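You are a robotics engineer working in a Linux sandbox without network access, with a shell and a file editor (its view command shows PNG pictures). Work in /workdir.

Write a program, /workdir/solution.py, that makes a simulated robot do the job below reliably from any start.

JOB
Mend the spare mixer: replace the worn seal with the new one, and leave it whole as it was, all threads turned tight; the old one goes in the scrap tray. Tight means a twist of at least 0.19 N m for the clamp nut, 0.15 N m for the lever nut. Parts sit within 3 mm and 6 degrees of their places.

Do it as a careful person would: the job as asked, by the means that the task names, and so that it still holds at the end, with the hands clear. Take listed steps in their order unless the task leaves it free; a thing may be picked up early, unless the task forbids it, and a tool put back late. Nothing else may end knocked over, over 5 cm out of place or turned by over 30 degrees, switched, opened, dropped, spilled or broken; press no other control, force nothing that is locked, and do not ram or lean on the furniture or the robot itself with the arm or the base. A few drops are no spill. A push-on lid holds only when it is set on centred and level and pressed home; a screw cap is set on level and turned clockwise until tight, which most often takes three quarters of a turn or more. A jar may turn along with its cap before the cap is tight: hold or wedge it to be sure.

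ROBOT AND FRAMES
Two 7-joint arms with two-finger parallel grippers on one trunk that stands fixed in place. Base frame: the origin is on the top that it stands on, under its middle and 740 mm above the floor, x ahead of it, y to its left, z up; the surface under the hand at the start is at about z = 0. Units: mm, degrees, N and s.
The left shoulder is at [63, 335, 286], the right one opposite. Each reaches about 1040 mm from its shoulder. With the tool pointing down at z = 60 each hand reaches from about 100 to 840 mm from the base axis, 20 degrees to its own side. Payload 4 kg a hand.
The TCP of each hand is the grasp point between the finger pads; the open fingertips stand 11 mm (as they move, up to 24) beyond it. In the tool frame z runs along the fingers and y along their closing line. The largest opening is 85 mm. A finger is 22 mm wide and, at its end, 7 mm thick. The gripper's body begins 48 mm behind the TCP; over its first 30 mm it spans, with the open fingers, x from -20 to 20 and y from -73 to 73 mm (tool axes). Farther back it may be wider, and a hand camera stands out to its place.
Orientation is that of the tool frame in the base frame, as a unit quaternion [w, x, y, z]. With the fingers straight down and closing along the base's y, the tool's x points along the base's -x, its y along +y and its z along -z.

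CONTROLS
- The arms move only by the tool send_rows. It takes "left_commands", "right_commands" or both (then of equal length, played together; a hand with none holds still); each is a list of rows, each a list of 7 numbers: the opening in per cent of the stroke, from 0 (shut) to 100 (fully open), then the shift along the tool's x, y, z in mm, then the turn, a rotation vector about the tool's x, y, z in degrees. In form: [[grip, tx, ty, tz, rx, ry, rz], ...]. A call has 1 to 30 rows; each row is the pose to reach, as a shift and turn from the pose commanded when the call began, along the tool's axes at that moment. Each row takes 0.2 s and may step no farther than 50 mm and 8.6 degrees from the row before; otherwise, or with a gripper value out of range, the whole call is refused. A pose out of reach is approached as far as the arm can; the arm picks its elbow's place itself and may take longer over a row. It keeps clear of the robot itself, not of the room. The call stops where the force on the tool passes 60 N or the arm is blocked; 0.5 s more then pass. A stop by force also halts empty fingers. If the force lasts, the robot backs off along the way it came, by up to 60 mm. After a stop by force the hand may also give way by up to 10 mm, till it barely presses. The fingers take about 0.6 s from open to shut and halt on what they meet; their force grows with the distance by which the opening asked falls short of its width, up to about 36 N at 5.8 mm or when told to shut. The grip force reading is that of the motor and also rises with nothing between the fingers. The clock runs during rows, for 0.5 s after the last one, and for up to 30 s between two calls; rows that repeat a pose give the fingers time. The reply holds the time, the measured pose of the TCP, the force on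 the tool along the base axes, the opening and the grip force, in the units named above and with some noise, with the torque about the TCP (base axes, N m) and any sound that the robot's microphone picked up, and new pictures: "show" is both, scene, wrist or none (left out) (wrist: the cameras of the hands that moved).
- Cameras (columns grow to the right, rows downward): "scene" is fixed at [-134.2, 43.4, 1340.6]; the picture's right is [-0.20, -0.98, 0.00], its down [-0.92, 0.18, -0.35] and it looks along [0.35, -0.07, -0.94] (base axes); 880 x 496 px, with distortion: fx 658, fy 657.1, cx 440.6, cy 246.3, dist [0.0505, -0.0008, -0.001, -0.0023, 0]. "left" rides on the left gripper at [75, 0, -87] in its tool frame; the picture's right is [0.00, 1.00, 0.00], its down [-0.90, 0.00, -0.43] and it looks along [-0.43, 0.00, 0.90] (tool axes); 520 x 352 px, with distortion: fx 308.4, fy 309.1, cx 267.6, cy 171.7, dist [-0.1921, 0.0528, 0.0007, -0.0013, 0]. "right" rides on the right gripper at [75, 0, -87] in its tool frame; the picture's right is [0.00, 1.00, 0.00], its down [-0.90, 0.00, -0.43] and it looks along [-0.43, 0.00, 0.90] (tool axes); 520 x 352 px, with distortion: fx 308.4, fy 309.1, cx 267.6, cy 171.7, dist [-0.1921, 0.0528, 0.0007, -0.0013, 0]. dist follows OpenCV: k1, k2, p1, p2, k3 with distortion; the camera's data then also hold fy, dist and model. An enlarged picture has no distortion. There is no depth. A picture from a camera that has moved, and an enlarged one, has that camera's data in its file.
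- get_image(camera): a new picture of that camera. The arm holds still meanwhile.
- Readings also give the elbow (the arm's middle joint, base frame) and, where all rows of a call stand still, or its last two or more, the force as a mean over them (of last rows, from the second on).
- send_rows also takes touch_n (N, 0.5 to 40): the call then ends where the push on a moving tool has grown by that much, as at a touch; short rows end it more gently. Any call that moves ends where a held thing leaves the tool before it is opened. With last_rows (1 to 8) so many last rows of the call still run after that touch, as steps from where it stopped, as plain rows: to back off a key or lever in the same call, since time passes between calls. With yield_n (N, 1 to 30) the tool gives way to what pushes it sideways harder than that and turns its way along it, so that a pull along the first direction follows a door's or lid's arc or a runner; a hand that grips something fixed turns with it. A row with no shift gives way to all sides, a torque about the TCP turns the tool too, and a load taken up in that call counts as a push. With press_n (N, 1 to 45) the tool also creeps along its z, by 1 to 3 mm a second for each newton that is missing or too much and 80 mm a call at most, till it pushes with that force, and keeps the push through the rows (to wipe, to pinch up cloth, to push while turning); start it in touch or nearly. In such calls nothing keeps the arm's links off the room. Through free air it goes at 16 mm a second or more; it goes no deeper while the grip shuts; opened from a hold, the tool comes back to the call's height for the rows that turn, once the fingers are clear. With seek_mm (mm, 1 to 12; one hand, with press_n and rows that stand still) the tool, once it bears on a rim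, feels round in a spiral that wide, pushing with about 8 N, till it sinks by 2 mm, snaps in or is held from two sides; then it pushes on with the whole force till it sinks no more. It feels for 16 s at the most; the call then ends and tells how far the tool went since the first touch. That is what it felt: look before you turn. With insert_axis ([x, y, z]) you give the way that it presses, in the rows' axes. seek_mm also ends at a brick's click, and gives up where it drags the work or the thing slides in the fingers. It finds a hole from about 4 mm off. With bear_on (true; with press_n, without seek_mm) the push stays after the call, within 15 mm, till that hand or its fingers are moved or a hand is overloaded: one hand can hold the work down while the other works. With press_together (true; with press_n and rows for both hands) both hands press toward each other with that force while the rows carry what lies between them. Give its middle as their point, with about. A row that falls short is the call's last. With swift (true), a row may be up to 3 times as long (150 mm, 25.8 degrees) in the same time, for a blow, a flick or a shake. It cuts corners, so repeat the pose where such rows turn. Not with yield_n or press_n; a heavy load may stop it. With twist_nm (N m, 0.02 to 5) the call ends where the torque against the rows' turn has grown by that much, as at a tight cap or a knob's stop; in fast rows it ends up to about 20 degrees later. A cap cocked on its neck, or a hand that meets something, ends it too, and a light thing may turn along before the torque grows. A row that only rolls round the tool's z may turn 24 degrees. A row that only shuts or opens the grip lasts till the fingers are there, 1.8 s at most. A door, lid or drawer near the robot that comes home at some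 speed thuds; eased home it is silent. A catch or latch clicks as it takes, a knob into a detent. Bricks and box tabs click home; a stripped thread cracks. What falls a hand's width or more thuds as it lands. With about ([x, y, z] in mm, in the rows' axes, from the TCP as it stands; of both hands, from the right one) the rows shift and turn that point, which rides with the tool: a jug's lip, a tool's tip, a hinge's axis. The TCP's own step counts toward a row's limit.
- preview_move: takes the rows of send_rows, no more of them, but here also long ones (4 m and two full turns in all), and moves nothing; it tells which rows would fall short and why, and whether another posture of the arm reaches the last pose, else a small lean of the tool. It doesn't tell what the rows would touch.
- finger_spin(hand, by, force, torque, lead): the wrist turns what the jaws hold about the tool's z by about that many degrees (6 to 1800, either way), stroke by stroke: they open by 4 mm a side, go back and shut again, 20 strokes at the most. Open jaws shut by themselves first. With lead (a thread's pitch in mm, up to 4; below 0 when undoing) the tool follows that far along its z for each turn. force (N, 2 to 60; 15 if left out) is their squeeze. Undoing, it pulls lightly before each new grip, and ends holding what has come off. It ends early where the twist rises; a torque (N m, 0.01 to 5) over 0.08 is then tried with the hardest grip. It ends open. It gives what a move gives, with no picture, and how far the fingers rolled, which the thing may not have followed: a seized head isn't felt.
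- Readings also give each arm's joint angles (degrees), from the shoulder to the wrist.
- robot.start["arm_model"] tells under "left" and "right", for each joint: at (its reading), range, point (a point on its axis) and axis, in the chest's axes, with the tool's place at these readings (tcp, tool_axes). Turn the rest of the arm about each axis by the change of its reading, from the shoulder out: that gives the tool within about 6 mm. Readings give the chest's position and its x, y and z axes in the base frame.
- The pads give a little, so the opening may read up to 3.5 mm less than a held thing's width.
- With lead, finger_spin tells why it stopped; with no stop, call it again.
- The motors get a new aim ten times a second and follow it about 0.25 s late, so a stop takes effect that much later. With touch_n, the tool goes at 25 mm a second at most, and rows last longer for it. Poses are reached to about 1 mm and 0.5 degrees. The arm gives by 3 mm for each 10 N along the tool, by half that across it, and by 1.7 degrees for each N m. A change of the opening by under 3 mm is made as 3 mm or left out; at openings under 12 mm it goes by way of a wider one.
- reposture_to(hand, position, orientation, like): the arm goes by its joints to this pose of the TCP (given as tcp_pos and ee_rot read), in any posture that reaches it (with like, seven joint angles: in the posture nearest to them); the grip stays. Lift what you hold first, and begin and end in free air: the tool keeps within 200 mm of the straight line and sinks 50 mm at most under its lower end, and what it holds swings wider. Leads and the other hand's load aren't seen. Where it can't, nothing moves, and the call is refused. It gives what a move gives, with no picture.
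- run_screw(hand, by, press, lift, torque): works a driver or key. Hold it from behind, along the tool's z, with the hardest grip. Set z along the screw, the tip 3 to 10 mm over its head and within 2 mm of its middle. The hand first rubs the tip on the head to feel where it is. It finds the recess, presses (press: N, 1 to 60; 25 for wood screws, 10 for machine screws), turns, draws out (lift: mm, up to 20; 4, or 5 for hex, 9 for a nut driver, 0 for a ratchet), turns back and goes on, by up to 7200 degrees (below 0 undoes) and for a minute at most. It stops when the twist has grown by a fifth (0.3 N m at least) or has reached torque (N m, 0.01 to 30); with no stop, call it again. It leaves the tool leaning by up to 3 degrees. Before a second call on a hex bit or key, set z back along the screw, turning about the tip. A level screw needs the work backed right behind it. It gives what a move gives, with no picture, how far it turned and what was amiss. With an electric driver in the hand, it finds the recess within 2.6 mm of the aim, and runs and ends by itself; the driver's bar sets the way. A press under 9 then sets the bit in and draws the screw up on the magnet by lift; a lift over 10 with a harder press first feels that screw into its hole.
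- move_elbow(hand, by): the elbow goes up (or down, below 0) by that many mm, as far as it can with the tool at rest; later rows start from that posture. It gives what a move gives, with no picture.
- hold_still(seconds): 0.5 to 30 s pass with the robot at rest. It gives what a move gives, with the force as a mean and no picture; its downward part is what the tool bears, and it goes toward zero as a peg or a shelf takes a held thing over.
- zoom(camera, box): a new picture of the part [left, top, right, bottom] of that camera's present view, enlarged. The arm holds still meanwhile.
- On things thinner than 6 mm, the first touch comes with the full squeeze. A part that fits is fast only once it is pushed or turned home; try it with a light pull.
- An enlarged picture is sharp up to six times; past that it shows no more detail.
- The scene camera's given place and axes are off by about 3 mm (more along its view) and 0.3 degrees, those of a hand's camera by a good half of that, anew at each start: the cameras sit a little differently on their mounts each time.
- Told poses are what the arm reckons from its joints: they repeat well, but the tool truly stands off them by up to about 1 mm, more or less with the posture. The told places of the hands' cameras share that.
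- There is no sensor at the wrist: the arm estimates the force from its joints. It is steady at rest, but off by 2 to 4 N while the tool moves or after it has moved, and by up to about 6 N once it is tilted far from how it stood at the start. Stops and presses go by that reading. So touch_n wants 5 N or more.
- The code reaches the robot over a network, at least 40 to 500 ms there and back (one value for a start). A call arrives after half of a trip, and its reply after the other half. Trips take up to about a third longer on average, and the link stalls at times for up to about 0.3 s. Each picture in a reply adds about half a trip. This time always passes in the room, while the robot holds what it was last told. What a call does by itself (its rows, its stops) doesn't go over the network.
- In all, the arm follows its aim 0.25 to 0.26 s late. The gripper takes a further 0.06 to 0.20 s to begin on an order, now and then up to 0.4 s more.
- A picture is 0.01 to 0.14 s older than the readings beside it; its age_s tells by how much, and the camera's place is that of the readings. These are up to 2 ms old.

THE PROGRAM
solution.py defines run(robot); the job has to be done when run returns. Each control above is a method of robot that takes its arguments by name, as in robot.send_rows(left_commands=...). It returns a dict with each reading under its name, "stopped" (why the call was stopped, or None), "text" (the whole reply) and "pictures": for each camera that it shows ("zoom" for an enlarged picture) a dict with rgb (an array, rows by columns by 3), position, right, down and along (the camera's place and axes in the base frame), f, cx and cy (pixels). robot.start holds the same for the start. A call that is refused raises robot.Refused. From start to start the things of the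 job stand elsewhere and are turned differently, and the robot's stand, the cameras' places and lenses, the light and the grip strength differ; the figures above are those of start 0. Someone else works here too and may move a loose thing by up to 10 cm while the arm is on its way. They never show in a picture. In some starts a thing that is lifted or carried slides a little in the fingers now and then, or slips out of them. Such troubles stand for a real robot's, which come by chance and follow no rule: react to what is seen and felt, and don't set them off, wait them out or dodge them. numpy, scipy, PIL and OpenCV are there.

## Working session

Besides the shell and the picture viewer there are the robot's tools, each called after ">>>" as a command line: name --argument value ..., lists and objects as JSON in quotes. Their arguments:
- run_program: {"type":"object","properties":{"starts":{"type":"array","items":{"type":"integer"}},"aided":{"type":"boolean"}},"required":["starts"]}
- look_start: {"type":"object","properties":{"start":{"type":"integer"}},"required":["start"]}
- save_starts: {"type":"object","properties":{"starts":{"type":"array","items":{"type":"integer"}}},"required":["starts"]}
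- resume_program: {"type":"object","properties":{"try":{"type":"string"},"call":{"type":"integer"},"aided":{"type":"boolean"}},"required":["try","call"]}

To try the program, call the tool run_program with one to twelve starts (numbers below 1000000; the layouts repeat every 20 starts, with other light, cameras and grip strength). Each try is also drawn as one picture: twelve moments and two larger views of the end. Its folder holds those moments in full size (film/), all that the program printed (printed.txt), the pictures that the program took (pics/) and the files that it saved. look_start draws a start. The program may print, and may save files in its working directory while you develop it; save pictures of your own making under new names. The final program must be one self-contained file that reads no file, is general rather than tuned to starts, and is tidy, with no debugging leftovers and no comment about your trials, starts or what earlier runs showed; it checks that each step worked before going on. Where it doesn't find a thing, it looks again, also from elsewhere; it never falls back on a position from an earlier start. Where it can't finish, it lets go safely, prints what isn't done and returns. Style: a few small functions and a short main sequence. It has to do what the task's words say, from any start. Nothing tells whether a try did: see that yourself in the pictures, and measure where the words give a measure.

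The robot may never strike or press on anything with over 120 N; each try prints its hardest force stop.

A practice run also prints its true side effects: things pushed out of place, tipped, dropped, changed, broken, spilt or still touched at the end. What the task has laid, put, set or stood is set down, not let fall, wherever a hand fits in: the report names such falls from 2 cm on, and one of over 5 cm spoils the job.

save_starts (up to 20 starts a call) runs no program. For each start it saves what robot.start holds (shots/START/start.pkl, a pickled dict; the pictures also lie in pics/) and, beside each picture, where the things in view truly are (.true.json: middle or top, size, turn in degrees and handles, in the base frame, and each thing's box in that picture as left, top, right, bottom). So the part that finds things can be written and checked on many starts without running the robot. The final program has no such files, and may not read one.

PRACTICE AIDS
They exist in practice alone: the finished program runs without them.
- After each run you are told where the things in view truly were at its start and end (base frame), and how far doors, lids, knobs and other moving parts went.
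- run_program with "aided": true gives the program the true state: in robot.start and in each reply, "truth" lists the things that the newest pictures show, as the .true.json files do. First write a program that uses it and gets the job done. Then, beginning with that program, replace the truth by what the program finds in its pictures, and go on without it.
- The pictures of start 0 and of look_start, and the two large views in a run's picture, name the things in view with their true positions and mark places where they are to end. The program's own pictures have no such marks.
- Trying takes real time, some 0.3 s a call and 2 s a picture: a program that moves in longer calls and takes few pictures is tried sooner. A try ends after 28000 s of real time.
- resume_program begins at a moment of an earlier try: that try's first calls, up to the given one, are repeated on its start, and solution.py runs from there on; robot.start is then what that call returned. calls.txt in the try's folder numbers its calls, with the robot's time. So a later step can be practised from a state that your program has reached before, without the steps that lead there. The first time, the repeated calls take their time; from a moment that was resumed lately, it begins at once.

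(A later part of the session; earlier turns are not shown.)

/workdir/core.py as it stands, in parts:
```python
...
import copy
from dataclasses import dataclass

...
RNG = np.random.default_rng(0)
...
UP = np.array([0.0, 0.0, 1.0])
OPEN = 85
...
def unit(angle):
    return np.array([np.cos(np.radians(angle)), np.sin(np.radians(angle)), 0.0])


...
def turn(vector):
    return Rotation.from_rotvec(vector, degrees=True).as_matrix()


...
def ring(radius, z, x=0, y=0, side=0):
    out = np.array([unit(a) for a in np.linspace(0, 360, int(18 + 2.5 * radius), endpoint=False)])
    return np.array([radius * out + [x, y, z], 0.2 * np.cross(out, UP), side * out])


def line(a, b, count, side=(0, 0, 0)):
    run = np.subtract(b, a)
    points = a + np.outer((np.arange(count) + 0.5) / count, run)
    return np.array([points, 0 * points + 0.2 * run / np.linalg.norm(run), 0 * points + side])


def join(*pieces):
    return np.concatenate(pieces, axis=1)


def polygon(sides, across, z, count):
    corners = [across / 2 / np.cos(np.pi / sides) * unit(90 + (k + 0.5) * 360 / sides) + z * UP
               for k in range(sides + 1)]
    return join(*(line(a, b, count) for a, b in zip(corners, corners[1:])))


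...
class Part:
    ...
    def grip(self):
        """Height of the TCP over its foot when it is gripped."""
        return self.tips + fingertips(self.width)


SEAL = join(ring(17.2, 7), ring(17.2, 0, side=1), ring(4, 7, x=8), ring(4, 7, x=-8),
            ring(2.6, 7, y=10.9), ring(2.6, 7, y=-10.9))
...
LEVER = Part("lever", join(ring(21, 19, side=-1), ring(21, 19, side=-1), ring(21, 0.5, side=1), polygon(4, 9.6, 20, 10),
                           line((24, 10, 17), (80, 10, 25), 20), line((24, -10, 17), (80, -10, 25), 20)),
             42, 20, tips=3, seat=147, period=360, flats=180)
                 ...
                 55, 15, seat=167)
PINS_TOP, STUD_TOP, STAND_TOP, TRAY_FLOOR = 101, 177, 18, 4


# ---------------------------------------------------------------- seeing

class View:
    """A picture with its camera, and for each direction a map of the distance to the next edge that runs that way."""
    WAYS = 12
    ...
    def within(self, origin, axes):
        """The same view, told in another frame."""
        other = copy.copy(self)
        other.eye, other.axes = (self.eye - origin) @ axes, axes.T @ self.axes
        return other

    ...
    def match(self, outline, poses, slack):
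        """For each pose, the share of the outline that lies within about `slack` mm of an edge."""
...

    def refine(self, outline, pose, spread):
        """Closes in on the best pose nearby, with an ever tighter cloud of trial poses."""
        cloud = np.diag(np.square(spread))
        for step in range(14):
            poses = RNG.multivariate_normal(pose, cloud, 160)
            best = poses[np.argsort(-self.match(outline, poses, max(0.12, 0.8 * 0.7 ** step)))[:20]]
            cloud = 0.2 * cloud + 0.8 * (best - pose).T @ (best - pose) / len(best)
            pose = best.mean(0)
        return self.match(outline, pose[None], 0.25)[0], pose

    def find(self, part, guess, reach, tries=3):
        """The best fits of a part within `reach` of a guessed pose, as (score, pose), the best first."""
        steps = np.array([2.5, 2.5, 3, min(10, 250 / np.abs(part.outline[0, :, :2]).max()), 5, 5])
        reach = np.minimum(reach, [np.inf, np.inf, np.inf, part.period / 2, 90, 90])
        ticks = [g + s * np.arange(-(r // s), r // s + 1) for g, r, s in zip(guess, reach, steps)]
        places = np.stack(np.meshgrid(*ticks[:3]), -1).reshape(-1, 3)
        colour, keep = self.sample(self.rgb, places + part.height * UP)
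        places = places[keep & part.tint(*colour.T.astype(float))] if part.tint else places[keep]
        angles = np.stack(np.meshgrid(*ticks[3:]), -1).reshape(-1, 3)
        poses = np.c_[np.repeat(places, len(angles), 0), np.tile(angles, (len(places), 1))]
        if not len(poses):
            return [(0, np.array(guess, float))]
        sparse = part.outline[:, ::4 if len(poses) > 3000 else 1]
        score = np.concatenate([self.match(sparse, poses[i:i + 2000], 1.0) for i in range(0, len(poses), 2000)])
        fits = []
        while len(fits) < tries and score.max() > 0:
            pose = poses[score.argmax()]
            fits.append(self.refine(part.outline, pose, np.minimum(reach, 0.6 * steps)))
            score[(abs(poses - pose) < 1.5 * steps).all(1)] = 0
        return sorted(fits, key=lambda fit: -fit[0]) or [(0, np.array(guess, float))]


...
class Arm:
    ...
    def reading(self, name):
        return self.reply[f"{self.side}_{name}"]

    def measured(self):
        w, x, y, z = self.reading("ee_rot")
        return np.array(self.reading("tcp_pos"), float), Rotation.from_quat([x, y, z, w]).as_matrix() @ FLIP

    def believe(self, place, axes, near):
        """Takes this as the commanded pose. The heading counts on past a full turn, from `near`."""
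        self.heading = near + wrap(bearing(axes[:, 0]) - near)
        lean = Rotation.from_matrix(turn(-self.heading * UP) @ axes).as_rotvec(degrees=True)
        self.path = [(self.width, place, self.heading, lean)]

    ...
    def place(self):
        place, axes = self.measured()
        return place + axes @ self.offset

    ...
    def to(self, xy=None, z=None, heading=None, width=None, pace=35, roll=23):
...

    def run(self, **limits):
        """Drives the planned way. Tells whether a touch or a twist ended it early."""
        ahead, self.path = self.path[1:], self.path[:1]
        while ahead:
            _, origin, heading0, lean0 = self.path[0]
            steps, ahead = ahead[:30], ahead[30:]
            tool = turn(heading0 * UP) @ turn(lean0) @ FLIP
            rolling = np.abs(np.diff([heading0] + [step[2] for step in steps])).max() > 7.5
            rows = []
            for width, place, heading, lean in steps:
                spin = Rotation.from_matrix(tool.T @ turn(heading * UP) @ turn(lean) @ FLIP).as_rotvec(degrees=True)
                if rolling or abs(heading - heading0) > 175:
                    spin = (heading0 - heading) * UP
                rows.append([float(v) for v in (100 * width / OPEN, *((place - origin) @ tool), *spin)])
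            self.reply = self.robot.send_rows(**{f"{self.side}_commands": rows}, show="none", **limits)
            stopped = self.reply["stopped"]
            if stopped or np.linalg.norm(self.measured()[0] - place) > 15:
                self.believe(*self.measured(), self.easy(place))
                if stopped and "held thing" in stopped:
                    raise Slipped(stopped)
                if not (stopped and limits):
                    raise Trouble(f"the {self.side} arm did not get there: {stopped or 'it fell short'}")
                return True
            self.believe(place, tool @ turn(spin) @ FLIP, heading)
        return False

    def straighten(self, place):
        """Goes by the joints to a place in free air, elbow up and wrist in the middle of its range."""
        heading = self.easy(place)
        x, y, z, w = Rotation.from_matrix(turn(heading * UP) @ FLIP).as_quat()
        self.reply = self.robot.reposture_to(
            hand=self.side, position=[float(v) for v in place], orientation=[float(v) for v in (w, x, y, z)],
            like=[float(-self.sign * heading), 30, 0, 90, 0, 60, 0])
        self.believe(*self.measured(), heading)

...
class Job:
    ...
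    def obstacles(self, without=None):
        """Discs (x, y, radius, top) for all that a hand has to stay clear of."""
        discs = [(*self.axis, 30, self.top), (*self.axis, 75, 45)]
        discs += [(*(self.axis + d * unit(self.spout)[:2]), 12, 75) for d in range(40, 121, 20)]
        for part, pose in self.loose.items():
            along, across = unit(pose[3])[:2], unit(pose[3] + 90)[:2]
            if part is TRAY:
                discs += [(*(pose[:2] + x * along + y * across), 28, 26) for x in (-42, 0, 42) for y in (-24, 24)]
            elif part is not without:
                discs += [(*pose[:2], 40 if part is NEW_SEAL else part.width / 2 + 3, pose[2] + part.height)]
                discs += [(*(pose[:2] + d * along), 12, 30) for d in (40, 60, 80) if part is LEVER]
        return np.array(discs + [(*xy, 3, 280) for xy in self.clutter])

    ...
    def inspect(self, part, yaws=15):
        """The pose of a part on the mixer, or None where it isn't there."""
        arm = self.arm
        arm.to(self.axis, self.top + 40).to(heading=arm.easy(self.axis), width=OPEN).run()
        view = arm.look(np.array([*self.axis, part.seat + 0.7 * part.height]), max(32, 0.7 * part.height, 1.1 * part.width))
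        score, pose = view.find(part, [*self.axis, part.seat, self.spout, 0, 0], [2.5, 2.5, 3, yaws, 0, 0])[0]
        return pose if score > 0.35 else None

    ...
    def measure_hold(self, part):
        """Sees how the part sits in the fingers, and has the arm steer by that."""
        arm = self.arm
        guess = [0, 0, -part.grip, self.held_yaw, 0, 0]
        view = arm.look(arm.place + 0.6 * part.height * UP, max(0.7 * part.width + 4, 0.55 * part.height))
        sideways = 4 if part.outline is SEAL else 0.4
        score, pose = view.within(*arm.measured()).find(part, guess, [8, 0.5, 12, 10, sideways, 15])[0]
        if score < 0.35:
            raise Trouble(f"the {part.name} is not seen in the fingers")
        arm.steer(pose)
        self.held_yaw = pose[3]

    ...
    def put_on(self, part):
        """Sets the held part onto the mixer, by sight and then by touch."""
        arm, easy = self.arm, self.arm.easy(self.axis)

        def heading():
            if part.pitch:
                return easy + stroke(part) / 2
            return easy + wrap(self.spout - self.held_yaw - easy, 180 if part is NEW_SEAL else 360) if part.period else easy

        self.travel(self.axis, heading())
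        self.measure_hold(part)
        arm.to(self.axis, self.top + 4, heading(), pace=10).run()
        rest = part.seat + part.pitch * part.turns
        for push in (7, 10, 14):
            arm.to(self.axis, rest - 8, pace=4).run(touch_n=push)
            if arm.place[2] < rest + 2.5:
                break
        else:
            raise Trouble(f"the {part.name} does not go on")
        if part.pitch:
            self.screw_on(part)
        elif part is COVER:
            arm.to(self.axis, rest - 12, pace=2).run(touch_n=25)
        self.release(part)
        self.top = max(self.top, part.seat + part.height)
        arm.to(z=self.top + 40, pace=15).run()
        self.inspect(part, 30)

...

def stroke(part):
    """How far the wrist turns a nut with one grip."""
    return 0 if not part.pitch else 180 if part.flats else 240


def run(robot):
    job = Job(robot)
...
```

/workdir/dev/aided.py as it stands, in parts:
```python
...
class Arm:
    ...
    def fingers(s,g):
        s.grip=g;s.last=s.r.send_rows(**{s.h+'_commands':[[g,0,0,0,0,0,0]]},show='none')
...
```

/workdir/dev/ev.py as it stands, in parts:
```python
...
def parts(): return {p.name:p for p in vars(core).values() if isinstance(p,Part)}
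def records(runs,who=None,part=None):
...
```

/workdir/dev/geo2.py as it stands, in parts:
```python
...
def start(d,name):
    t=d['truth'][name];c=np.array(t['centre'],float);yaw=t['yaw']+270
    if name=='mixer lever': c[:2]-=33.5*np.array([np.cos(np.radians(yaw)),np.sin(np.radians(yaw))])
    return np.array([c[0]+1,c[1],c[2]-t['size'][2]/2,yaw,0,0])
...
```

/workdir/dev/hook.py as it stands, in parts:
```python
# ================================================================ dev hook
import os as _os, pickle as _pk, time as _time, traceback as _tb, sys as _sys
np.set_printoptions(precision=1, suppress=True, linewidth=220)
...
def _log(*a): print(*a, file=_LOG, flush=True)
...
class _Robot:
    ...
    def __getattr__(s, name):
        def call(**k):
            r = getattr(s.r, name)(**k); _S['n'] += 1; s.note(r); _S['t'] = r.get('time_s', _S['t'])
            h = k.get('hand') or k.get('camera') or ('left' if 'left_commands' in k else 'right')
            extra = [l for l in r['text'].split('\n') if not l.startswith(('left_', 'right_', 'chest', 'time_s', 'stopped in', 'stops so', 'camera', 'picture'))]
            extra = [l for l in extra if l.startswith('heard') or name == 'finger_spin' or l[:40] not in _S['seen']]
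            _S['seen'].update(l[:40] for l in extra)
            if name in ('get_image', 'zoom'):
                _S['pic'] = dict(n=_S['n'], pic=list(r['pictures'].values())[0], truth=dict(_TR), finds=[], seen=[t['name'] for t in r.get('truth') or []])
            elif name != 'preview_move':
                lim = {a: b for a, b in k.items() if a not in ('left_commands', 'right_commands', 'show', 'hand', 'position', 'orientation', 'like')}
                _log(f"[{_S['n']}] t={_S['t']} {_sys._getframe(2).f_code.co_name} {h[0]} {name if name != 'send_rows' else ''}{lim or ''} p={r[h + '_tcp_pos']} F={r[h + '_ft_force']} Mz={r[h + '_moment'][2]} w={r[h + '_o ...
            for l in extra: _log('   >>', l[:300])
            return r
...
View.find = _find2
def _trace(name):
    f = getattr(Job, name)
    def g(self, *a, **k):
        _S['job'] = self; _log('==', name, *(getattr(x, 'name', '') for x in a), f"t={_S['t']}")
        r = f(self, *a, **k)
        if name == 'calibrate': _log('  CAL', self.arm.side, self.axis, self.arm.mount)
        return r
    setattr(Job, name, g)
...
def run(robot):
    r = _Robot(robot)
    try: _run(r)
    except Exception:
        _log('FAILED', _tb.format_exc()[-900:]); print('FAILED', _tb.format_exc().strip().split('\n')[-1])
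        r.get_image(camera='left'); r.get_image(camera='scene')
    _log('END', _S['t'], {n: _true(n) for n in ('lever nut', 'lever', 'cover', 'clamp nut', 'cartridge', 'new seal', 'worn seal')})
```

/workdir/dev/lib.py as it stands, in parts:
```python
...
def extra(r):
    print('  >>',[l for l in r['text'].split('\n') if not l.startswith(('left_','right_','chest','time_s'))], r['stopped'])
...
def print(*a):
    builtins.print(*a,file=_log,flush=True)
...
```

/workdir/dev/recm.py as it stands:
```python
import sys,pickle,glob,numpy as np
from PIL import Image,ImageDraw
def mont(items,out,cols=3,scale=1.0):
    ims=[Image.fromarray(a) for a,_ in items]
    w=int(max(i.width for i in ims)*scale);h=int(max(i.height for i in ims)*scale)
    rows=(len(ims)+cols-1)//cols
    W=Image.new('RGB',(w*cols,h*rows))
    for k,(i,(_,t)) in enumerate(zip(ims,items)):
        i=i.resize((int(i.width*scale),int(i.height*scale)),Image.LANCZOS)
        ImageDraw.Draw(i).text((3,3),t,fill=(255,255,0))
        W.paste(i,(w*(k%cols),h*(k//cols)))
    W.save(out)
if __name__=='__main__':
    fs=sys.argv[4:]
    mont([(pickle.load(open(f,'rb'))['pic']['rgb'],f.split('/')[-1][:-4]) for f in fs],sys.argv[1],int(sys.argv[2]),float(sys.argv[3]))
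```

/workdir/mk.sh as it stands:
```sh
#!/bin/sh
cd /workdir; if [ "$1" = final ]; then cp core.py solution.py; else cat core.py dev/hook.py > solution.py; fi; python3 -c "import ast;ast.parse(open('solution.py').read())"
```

View /tmp/m.png

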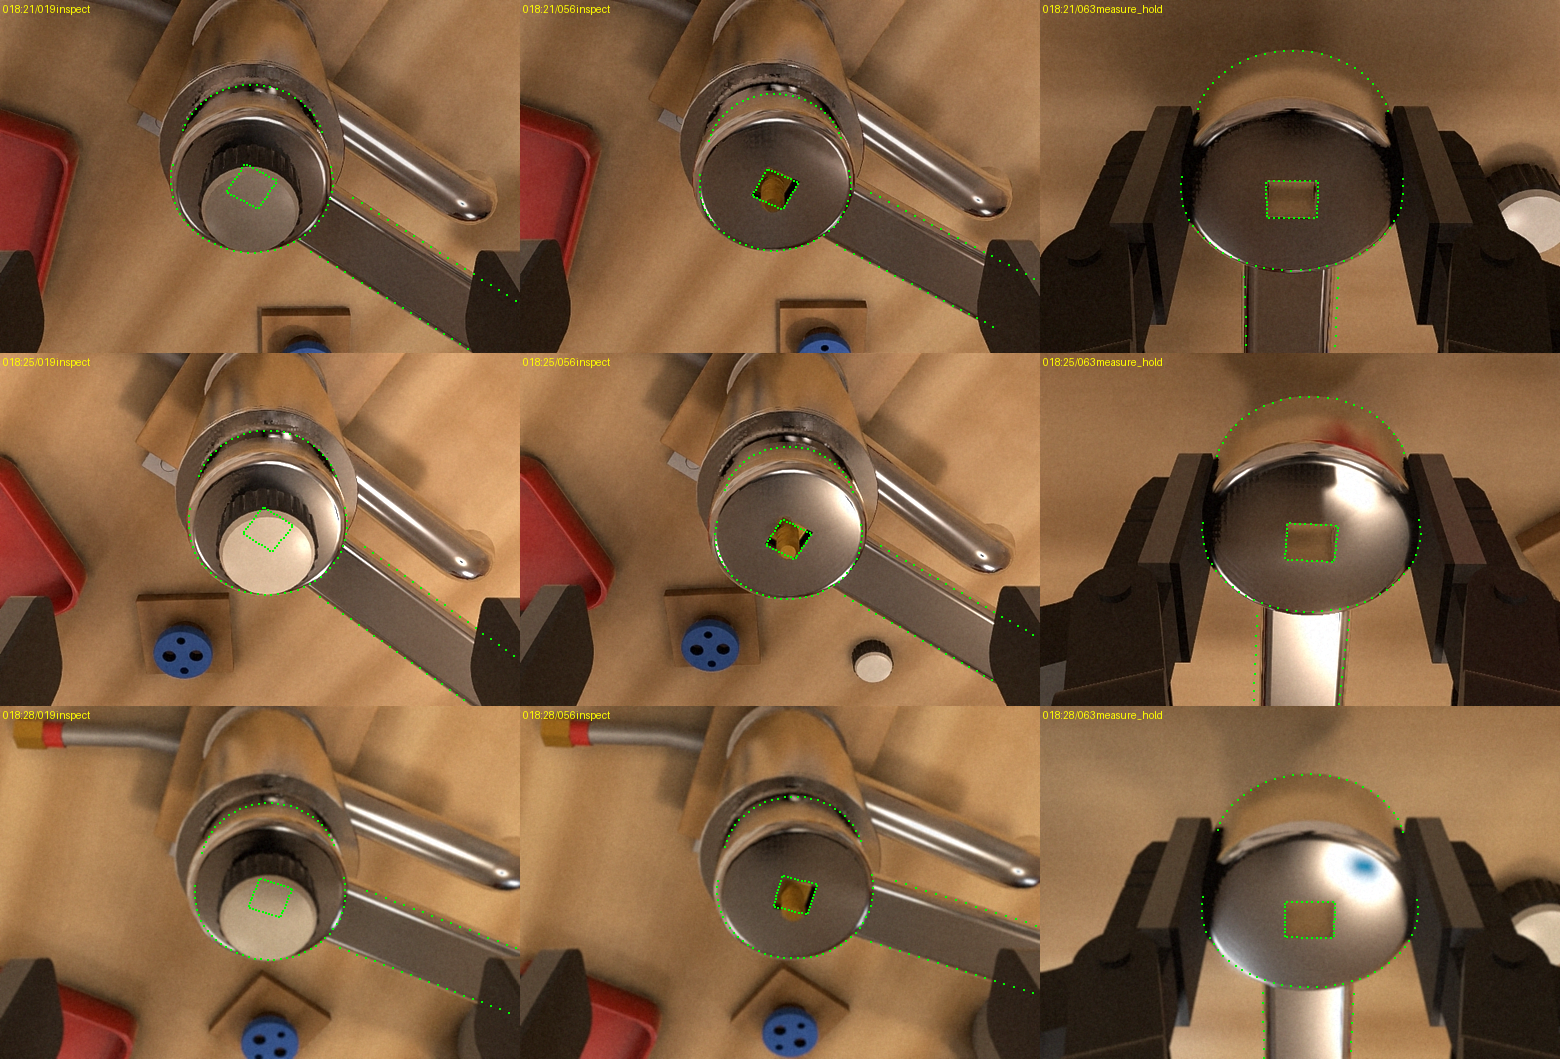

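```bash
cd /workdir/dev && cat > e4.py <<'E'
from ev import *
import itertools
P=parts()
recs=[]
for k in records('018',['inspect','measure_hold'],['lever']):
    t=k['t'].copy()
    tilt=k['true'][4]
    if k['who']=='inspect':
        t[:2]=k['guess'][:2]; t[2]=147
        # handle down: rotate about the part's y
        ax=turn(t[3]*UP)@np.array([0,1.,0])*tilt
        t[4:]=ax[:2]
    else:
        t[:3]=[0,0,-26.6]; t[5]=-tilt
    print(k['id'],k['who'],t,tilt)
    recs.append((k,t))
def scan(name,f,grid,sel=None,free=None):
    out=[]
    for g in itertools.product(*grid):
        o=f(*g)
        out.append((np.mean([k['view'].match(o,t[None],0.3)[0] for k,t in recs if sel is None or sel(k)]),g))
    out.sort(key=lambda x:-x[0]); print(name,[(round(s,2),tuple(round(float(x),1) for x in g)) for s,g in out[:5]])
A=np.arange
# pose refit on the hub with z, tilt fixed
hub=join(ring(21,19,side=-1),ring(21,.5,side=1),polygon(4,9.6,20,10))
for it in range(2):
  for i,(k,t) in enumerate(recs):
    s,q=k['view'].refine(hub,t,[1,1,0.01,0.01,0.01,0.01]); 
    if it==0: print(k['id'],round(s,2),q-t)
    recs[i]=(k,q)
  scan('far rim',lambda r,z:ring(r,z,side=-1),[A(19.5,22,.25),A(16,21.1,.5)])
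  scan('foot',lambda r,z:ring(r,z,side=1),[A(19.5,22,.25),A(-1,3,.5)])
  scan('square',lambda a,z:polygon(4,a,z,10),[A(9,11,.2),A(18,22,.5)],lambda k:k['id'][-3:]>'030')
  scan('handle',lambda y,z0,z1:join(line((24,y,z0),(70,y,z1),20),line((24,-y,z0),(70,-y,z1),20)),[A(8,11,.5),A(10,22,1),A(14,30,1)])
E
python3 e4.py
```

```text
018:21/019 inspect [278.  -20.7 147.  180.   -0.   -0. ] 0.0
018:21/056 inspect [278.  -20.7 147.  183.    0.2  -4. ] 4.0
018:21/063 measure_hold [  0.    0.  -26.6 178.1   0.   -4. ] 4.0
018:25/019 inspect [ 378.  -119.8  147.   180.    -0.    -0. ] 0.0
018:25/056 inspect [ 378.  -119.8  147.   183.     0.2   -3. ] 3.0
018:25/063 measure_hold [  0.    0.  -26.6 177.7   0.   -3. ] 3.0
018:28/019 inspect [ 230.  -119.8  147.   180.    -0.    -0. ] 0.0
018:28/056 inspect [ 230.  -119.8  147.   183.     0.2   -3. ] 3.0
018:28/063 measure_hold [  0.    0.  -26.6 179.7   0.   -3. ] 3.0
018:30/026 inspect [ 380.7 -219.1  147.   180.    -0.    -0. ] 0.0
018:30/063 inspect [ 380.7 -219.1  147.   182.     0.1   -3. ] 3.0
018:30/070 measure_hold [  0.    0.  -26.6 178.2   0.   -3. ] 3.0
018:21/019 0.44 [ 0.1 -0.6  0.  -0.   0.  -0. ]
018:21/056 0.69 [-0.6  1.4  0.  -0.   0.  -0. ]
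018:21/063 0.54 [-3.3 -0.6  0.   0.   0.   0. ]
018:25/019 0.48 [ 0.3 -0.2  0.  -0.   0.   0. ]
018:25/056 0.6 [-0.8  2.1 -0.  -0.   0.   0. ]
018:25/063 0.52 [-3.5  1.   0.  -0.   0.  -0. ]
018:28/019 0.42 [ 1.4 -0.4  0.   0.   0.   0. ]
018:28/056 0.62 [-0.4 -0.1 -0.   0.   0.  -0. ]
018:28/063 0.54 [-4.5  0.5  0.  -0.  -0.  -0. ]
018:30/026 0.47 [ 0.3  0.9 -0.   0.  -0.  -0. ]
018:30/063 0.59 [-0.6  2.   0.  -0.   0.  -0. ]
018:30/070 0.53 [-2.4  0.7  0.   0.  -0.  -0. ]
far rim [(np.float64(0.7), (21.0, 19.0)), (np.float64(0.7), (21.5, 18.5)), (np.float64(0.69), (21.2, 19.0)), (np.float64(0.67), (21.0, 19.5)), (np.float64(0.67), (21.8, 18.0))]
foot [(np.float64(0.53), (21.8, -1.0)), (np.float64(0.5), (21.8, -0.5)), (np.float64(0.48), (21.5, -1.0)), (np.float64(0.44), (21.8, 0.0)), (np.float64(0.43), (21.0, 0.5))]
square [(np.float64(0.74), (9.6, 20.0)), (np.float64(0.7), (9.4, 20.0)), (np.float64(0.69), (9.8, 20.0)), (np.float64(0.67), (9.2, 20.0)), (np.float64(0.64), (10.0, 20.0))]
handle [(np.float64(0.57), (9.5, 17.0, 24.0)), (np.float64(0.56), (9.5, 17.0, 25.0)), (np.float64(0.56), (9.5, 18.0, 24.0)), (np.float64(0.55), (9.5, 16.0, 25.0)), (np.float64(0.55), (9.5, 18.0, 23.0))]
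far rim [(np.float64(0.71), (21.0, 19.0)), (np.float64(0.7), (21.5, 18.5)), (np.float64(0.69), (21.2, 19.0)), (np.float64(0.68), (20.8, 19.5)), (np.float64(0.68), (21.2, 18.5))]
foot [(np.float64(0.53), (21.8, -1.0)), (np.float64(0.5), (21.8, -0.5)), (np.float64(0.49), (21.5, -1.0)), (np.float64(0.44), (21.8, 0.0)), (np.float64(0.43), (21.2, -1.0))]
square [(np.float64(0.74), (9.6, 20.0)), (np.float64(0.7), (9.4, 20.0)), (np.float64(0.68), (9.8, 20.0)), (np.float64(0.67), (9.2, 20.0)), (np.float64(0.64), (10.0, 20.0))]
handle [(np.float64(0.57), (9.5, 17.0, 24.0)), (np.float64(0.57), (9.5, 17.0, 25.0)), (np.float64(0.56), (9.5, 18.0, 24.0)), (np.float64(0.55), (9.5, 16.0, 25.0)), (np.float64(0.55), (9.0, 18.0, 26.0))]
```

```bash
cd /workdir && python3 - <<'E'
s=open('core.py').read()
def rep(a,b,n=1):
    global s
    assert s.count(a)>=1,a
    s=s.replace(a,b) if n==0 else s.replace(a,b,n)
rep('''    def refine(self, outline, pose, spread):
        """Closes in on the best pose nearby, with an ever tighter cloud of trial poses."""
        cloud = np.diag(np.square(spread))
        for step in range(14):
            poses = RNG.multivariate_normal(pose, cloud, 160)
''','''    def refine(self, outline, pose, spread, low=-np.inf, high=np.inf):
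        """Closes in on the best pose nearby, with an ever tighter cloud of trial poses."""
        cloud = np.diag(np.square(spread))
        for step in range(14):
            poses = np.clip(RNG.multivariate_normal(pose, cloud, 160), low, high)
''')
rep('''        reach = np.minimum(reach, [np.inf, np.inf, np.inf, part.period / 2, 90, 90])
        ticks = [g + s * np.arange(-(r // s), r // s + 1) for g, r, s in zip(guess, reach, steps)]
''','''        low, high = np.subtract(guess, reach), np.add(guess, reach)
        reach = np.minimum(reach, [np.inf, np.inf, np.inf, part.period / 2, 90, 90])
        ticks = [g + s * np.arange(-(r // s), r // s + 1) for g, r, s in zip(guess, reach, steps)]
''')
rep("np.minimum(reach, 0.6 * steps)))","np.minimum(reach, 0.6 * steps), low, high))")
rep("view.find(part, [*self.axis, part.seat, self.spout, 0, 0], [2.5, 2.5, 3, yaws, 0, 0])[0]","view.find(part, [*self.axis, part.seat, self.spout, 0, 0], [1.5, 1.5, 6, yaws, 0, 0])[0]")
rep('''        sideways = 4 if part.outline is SEAL else 0.4
        score, pose = view.within(*arm.measured()).find(part, guess, [8, 0.5, 12, 10, sideways, 15])[0]
        if score < 0.35:
''','''        view, sideways = view.within(*arm.measured()), 0.4
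        if part.outline is SEAL:
            part, sideways = squashed(part, self.held_yaw, arm.reading("opening")), 5
        score, pose = view.find(part, guess, [8, 2, 0, 10, sideways, 0])[0]
        slid, other = view.find(part, guess, [8, 2, 12, 10, sideways, 15])[0]
        if slid > score + 0.1:
            score, pose = slid, other
        if score < 0.35:
''')
rep('''PINS_TOP, STUD_TOP''','''PINS_TOP, STUD_TOP''')
rep('''

# ---------------------------------------------------------------- seeing
''','''

def squashed(seal, yaw, width):
    """A seal as it looks between the fingers."""
    across = unit(90 - yaw)
    return replace(seal, outline=seal.outline @ (np.eye(3) + (width / seal.width - 1) * np.outer(across, across)))


def stroke(part):
    """How far the wrist turns a nut with one grip."""
    return 0 if not part.pitch else 180 if part.flats else 240


# ---------------------------------------------------------------- seeing
''')
rep('''def stroke(part):
    """How far the wrist turns a nut with one grip."""
    return 0 if not part.pitch else 180 if part.flats else 240


def run(''','''def run(''')
rep("from dataclasses import dataclass","from dataclasses import dataclass, replace")
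rep("line((24, 10, 17), (80, 10, 25), 20), line((24, -10, 17), (80, -10, 25), 20)","*(line((24, y, 17), (80, y, 26), 20) for y in (-9.5, 9.5))")
rep("discs = [(*self.axis, 30, self.top), (*self.axis, 75, 45)]","discs = [(0, 0, 150, 1000), (*self.axis, 30, self.top), (*self.axis, 75, 45)]")
rep('''        for push in (7, 10, 14):
            arm.to(self.axis, rest - 8, pace=4).run(touch_n=push)
            if arm.place[2] < rest + 2.5:
                break
        else:
''','''        for attempt in range(4):
            if attempt < 2:
                arm.to(self.axis, rest - 8, pace=4).run(touch_n=7 + 3 * attempt)
            else:
                arm.press(10, seek_mm=3 + attempt)
            if arm.place[2] < rest + 2:
                break
        else:
''')
rep('''    def straighten(self, place):''','''    def press(self, force, **how):
        """Pushes straight down with a force, till the hand sinks no more."""
        rows = [[100 * self.width / OPEN, 0, 0, 0, 0, 0, 0]] * 8
        self.reply = self.robot.send_rows(**{f"{self.side}_commands": rows}, show="none", press_n=force, **how)
        self.believe(*self.measured(), self.heading)

    def straighten(self, place):''')
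open('core.py','w').write(s)

h=open('dev/hook.py').read()
h=h.replace('''        _S['job'] = self; _log('==', name, *(getattr(x, 'name', '') for x in a), f"t={_S['t']}")
        r = f(self, *a, **k)
''','''        _S['job'] = self; key = ' '.join([name, *(getattr(x, 'name', '') for x in a)]).strip(); top = not _S.get('depth')
        if top and _S.get('resume'):
            if key != _S['resume']['key']: return
            _restore(self, _S.pop('resume'))
        if top: _save(self, key)
        _log('==', key, f"t={_S['t']} call={_S['n']}"); _S['depth'] = _S.get('depth', 0) + 1
        try: r = f(self, *a, **k)
        finally: _S['depth'] -= 1
''')
h=h.replace('''def _trace(name):''','''def _parts(): return {p.name: p for p in globals().values() if isinstance(p, Part)}
def _pack(v):
    if isinstance(v, Part): return ('PART', v.name)
    if isinstance(v, Arm): return ('ARM', v.side)
    if isinstance(v, dict): return ('DICT', [(_pack(a), _pack(b)) for a, b in v.items()])
    if isinstance(v, list): return [_pack(x) for x in v]
    return v
def _unpack(v, job):
    if isinstance(v, tuple) and len(v) == 2 and isinstance(v[0], str):
        if v[0] == 'PART': return _parts()[v[1]]
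        if v[0] == 'ARM': return getattr(job, v[1])
        if v[0] == 'DICT': return {_unpack(a, job): _unpack(b, job) for a, b in v[1]}
    if isinstance(v, list): return [_unpack(x, job) for x in v]
    return v
def _save(job, key):
    st = dict(key=key, n=_S['n'], t=_S['t'], truth=dict(_TR), job={k: _pack(v) for k, v in vars(job).items() if k not in ('robot', 'left', 'right')}, arms={})
    for a in (job.left, job.right):
        d = {k: _pack(v) for k, v in vars(a).items() if k not in ('robot', 'reply', 'picture')}
        d['reply'] = {k: v for k, v in a.reply.items() if k not in ('pictures', 'truth', 'arm_model')}
        d['picture'] = dict(a.picture, rgb=np.zeros(a.picture['rgb'].shape, np.uint8)); st['arms'][a.side] = d
    _os.makedirs('state', exist_ok=True); open(f"state/{_S['n']:03d} {key}.pkl", 'wb').write(_zl.compress(_pk.dumps(st)))
def _restore(job, st):
    _S['n'], _S['t'] = st['n'], st['t']; _TR.update(st['truth'])
    for k, v in st['job'].items(): setattr(job, k, _unpack(v, job))
    for side, d in st['arms'].items():
        for k, v in d.items(): setattr(getattr(job, side), k, v if k in ('reply', 'picture') else _unpack(v, job))
def _trace(name):''')
h=h.replace("import os as _os,","import zlib as _zl, base64 as _b64, os as _os,")
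h=h.replace('''    r = _Robot(robot)
''','''    if '_RESUME' in globals():
        _S['resume'] = st = _pk.loads(_zl.decompress(_b64.b64decode(_RESUME))); start = dict(robot.start)
        start.update({'arm_model': {s: {'point': np.zeros((7, 3))} for s in ('left', 'right')}, 'chest position': [0, 0, 0], 'pictures': {'left': None, 'right': None}})
    r = _Robot(robot)
    if '_RESUME' in globals(): r.start = start
''')
h=h.replace("if name == 'finger_spin' or","if name == 'finger_spin' or")
h=h.replace("l.startswith('heard') or name == 'finger_spin' or","l.startswith('heard') or name == 'finger_spin' or 'seek_mm' in k or")
open('dev/hook.py','w').write(h)
open('mk.sh','w').write('''#!/bin/sh
# mk.sh [final | RUNDIR "STEP" [extra.py]]
cd /workdir
if [ "$1" = final ]; then cp core.py solution.py; else cat core.py dev/hook.py > solution.py; fi
if [ -n "$2" ]; then f=$(ls runs/$1/state/*" $2.pkl" | head -1); echo "resume from: $f"; echo "_RESUME = '$(base64 -w0 "$f")'" >> solution.py; fi
if [ -n "$3" ]; then cat $3 >> solution.py; fi
python3 -c "import ast;ast.parse(open('solution.py').read())"
''')
E
./mk.sh; tail -5 runs/018_start25/calls.txt
```

```text
153 351.2 s send_rows
154 352.6 s send_rows
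155 354.1 s send_rows
156 354.4 s get_image
157 354.8 s get_image
```

>>> run_program --starts '[42,43]' --aided true

```text
start 42: the program ran to its end; ended at 823 s after 323 calls; force stops 0; side effects: none; picture: runs/019_start42/film.png
truly, at the start (base frame, mm): new seal middle [217.0, 153.0, 22.0], turned -83.0 degrees; mixer lever middle [296.0, -20.0, 162.0], turned -90.0 degrees; chrome cover middle [329.0, -20.0, 111.0], turned -90.0 degrees; lever nut middle [329.0, -20.0, 174.0], turned -90.0 degrees; scrap tray top [393.0, 211.0, 4.0], turned -68.0 degrees; glass lid middle [359.0, -190.0, 7.0], turned -90.0 degrees; spare mixer leaflet middle [585.0, 7.0, 133.0], turned -89.0 degrees; yellow plum jar middle [339.0, -280.0, 35.0], turned -90.0 degrees; glass lid middle [269.0, -195.0, 7.0], turned -90.0 degrees; cherry jar middle [249.0, -285.0, 35.0], turned -90.0 degrees; glass lid middle [429.0, -280.0, 7.0], turned -90.0 degrees; yellow plum jar middle [334.0, -370.0, 35.0], turned -90.0 degrees; cherry jar middle [244.0, -375.0, 35.0], turned -90.0 degrees; scrap tray middle [393.0, 211.0, 13.0], turned -68.0 degrees; glass lid middle [424.0, -375.0, 7.0], turned -90.0 degrees
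truly, at the end (base frame, mm): mixer lever middle [296.0, -18.0, 162.0], turned -91.0 degrees; chrome cover middle [329.0, -20.0, 111.0], turned -98.0 degrees; lever nut middle [329.0, -19.0, 174.0], turned 121.0 degrees; worn seal middle [390.0, 209.0, 8.0], turned -14.0 degrees; scrap tray top [393.0, 211.0, 4.0], turned -68.0 degrees; spare mixer leaflet middle [585.0, 7.0, 133.0], turned -89.0 degrees; glass lid middle [359.0, -190.0, 7.0], turned -90.0 degrees; glass lid middle [269.0, -195.0, 7.0], turned -90.0 degrees; seal stand middle [217.0, 154.0, 9.0], turned 97.0 degrees; preserving rack middle [339.0, -540.0, 15.0], turned -90.0 degrees; yellow plum jar middle [339.0, -280.0, 35.0], turned -90.0 degrees; scrap tray middle [393.0, 211.0, 13.0], turned -68.0 degrees; cherry jar middle [249.0, -285.0, 35.0], turned -90.0 degrees; glass lid middle [429.0, -280.0, 7.0], turned -90.0 degrees; preserving leaflet middle [596.0, -540.0, 133.0], turned -90.0 degrees; cherry jar middle [244.0, -375.0, 35.0], turned -90.0 degrees

start 43: the program ran to its end; ended at 299 s after 120 calls; force stops 0; side effects: mixer cartridge is still touched; mixer ring is still touched; picture: runs/019_start43/film.png
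truly, at the start (base frame, mm): new seal middle [156.0, 6.0, 22.0], turned -71.0 degrees; mixer lever middle [246.0, -120.0, 162.0], turned -90.0 degrees; chrome cover middle [279.0, -120.0, 111.0], turned -90.0 degrees; lever nut middle [279.0, -120.0, 174.0], turned -90.0 degrees; scrap tray top [345.0, 117.0, 4.0], turned -87.0 degrees; spare mixer leaflet middle [540.0, -127.0, 133.0], turned -88.0 degrees; yellow plum jar middle [289.0, -380.0, 35.0], turned -90.0 degrees; scrap tray middle [345.0, 117.0, 13.0], turned -87.0 degrees; glass lid middle [379.0, -380.0, 7.0], turned -90.0 degrees; yellow plum jar middle [284.0, -470.0, 35.0], turned -90.0 degrees; glass lid middle [374.0, -475.0, 7.0], turned -90.0 degrees; preserving leaflet middle [546.0, -640.0, 133.0], turned -90.0 degrees; glass lid middle [309.0, -290.0, 7.0], turned -90.0 degrees; cherry jar middle [199.0, -385.0, 35.0], turned -90.0 degrees; cherry jar middle [194.0, -475.0, 35.0], turned -90.0 degrees
truly, at the end (base frame, mm): new seal middle [156.0, 6.0, 22.0], turned -71.0 degrees; mixer cartridge middle [561.0, 350.0, 154.0], turned -28.0 degrees; thrust ring middle [560.0, 351.0, 153.0], turned -28.0 degrees; mixer lever middle [395.0, 231.0, 15.0], turned -91.0 degrees; clamp nut middle [500.0, 271.0, 32.0], turned 89.0 degrees; chrome cover middle [392.0, 310.0, 35.0], turned -26.0 degrees; lever nut middle [241.0, 39.0, 8.0], turned 88.0 degrees; worn seal middle [279.0, -120.0, 90.0], turned -89.0 degrees; scrap tray top [345.0, 117.0, 4.0], turned -87.0 degrees; scrap tray middle [345.0, 117.0, 13.0], turned -87.0 degrees; preserving rack middle [289.0, -640.0, 15.0], turned -90.0 degrees; yellow plum jar middle [284.0, -470.0, 35.0], turned -90.0 degrees; preserving leaflet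 middle [546.0, -640.0, 133.0], turned -90.0 degrees; cherry jar middle [194.0, -475.0, 35.0], turned -90.0 degrees; glass lid middle [374.0, -475.0, 7.0], turned -90.0 degrees; yellow plum jar middle [289.0, -380.0, 35.0], turned -90.0 degrees
FAILED <run_path>.Trouble: the left arm did not get there: it fell short
```

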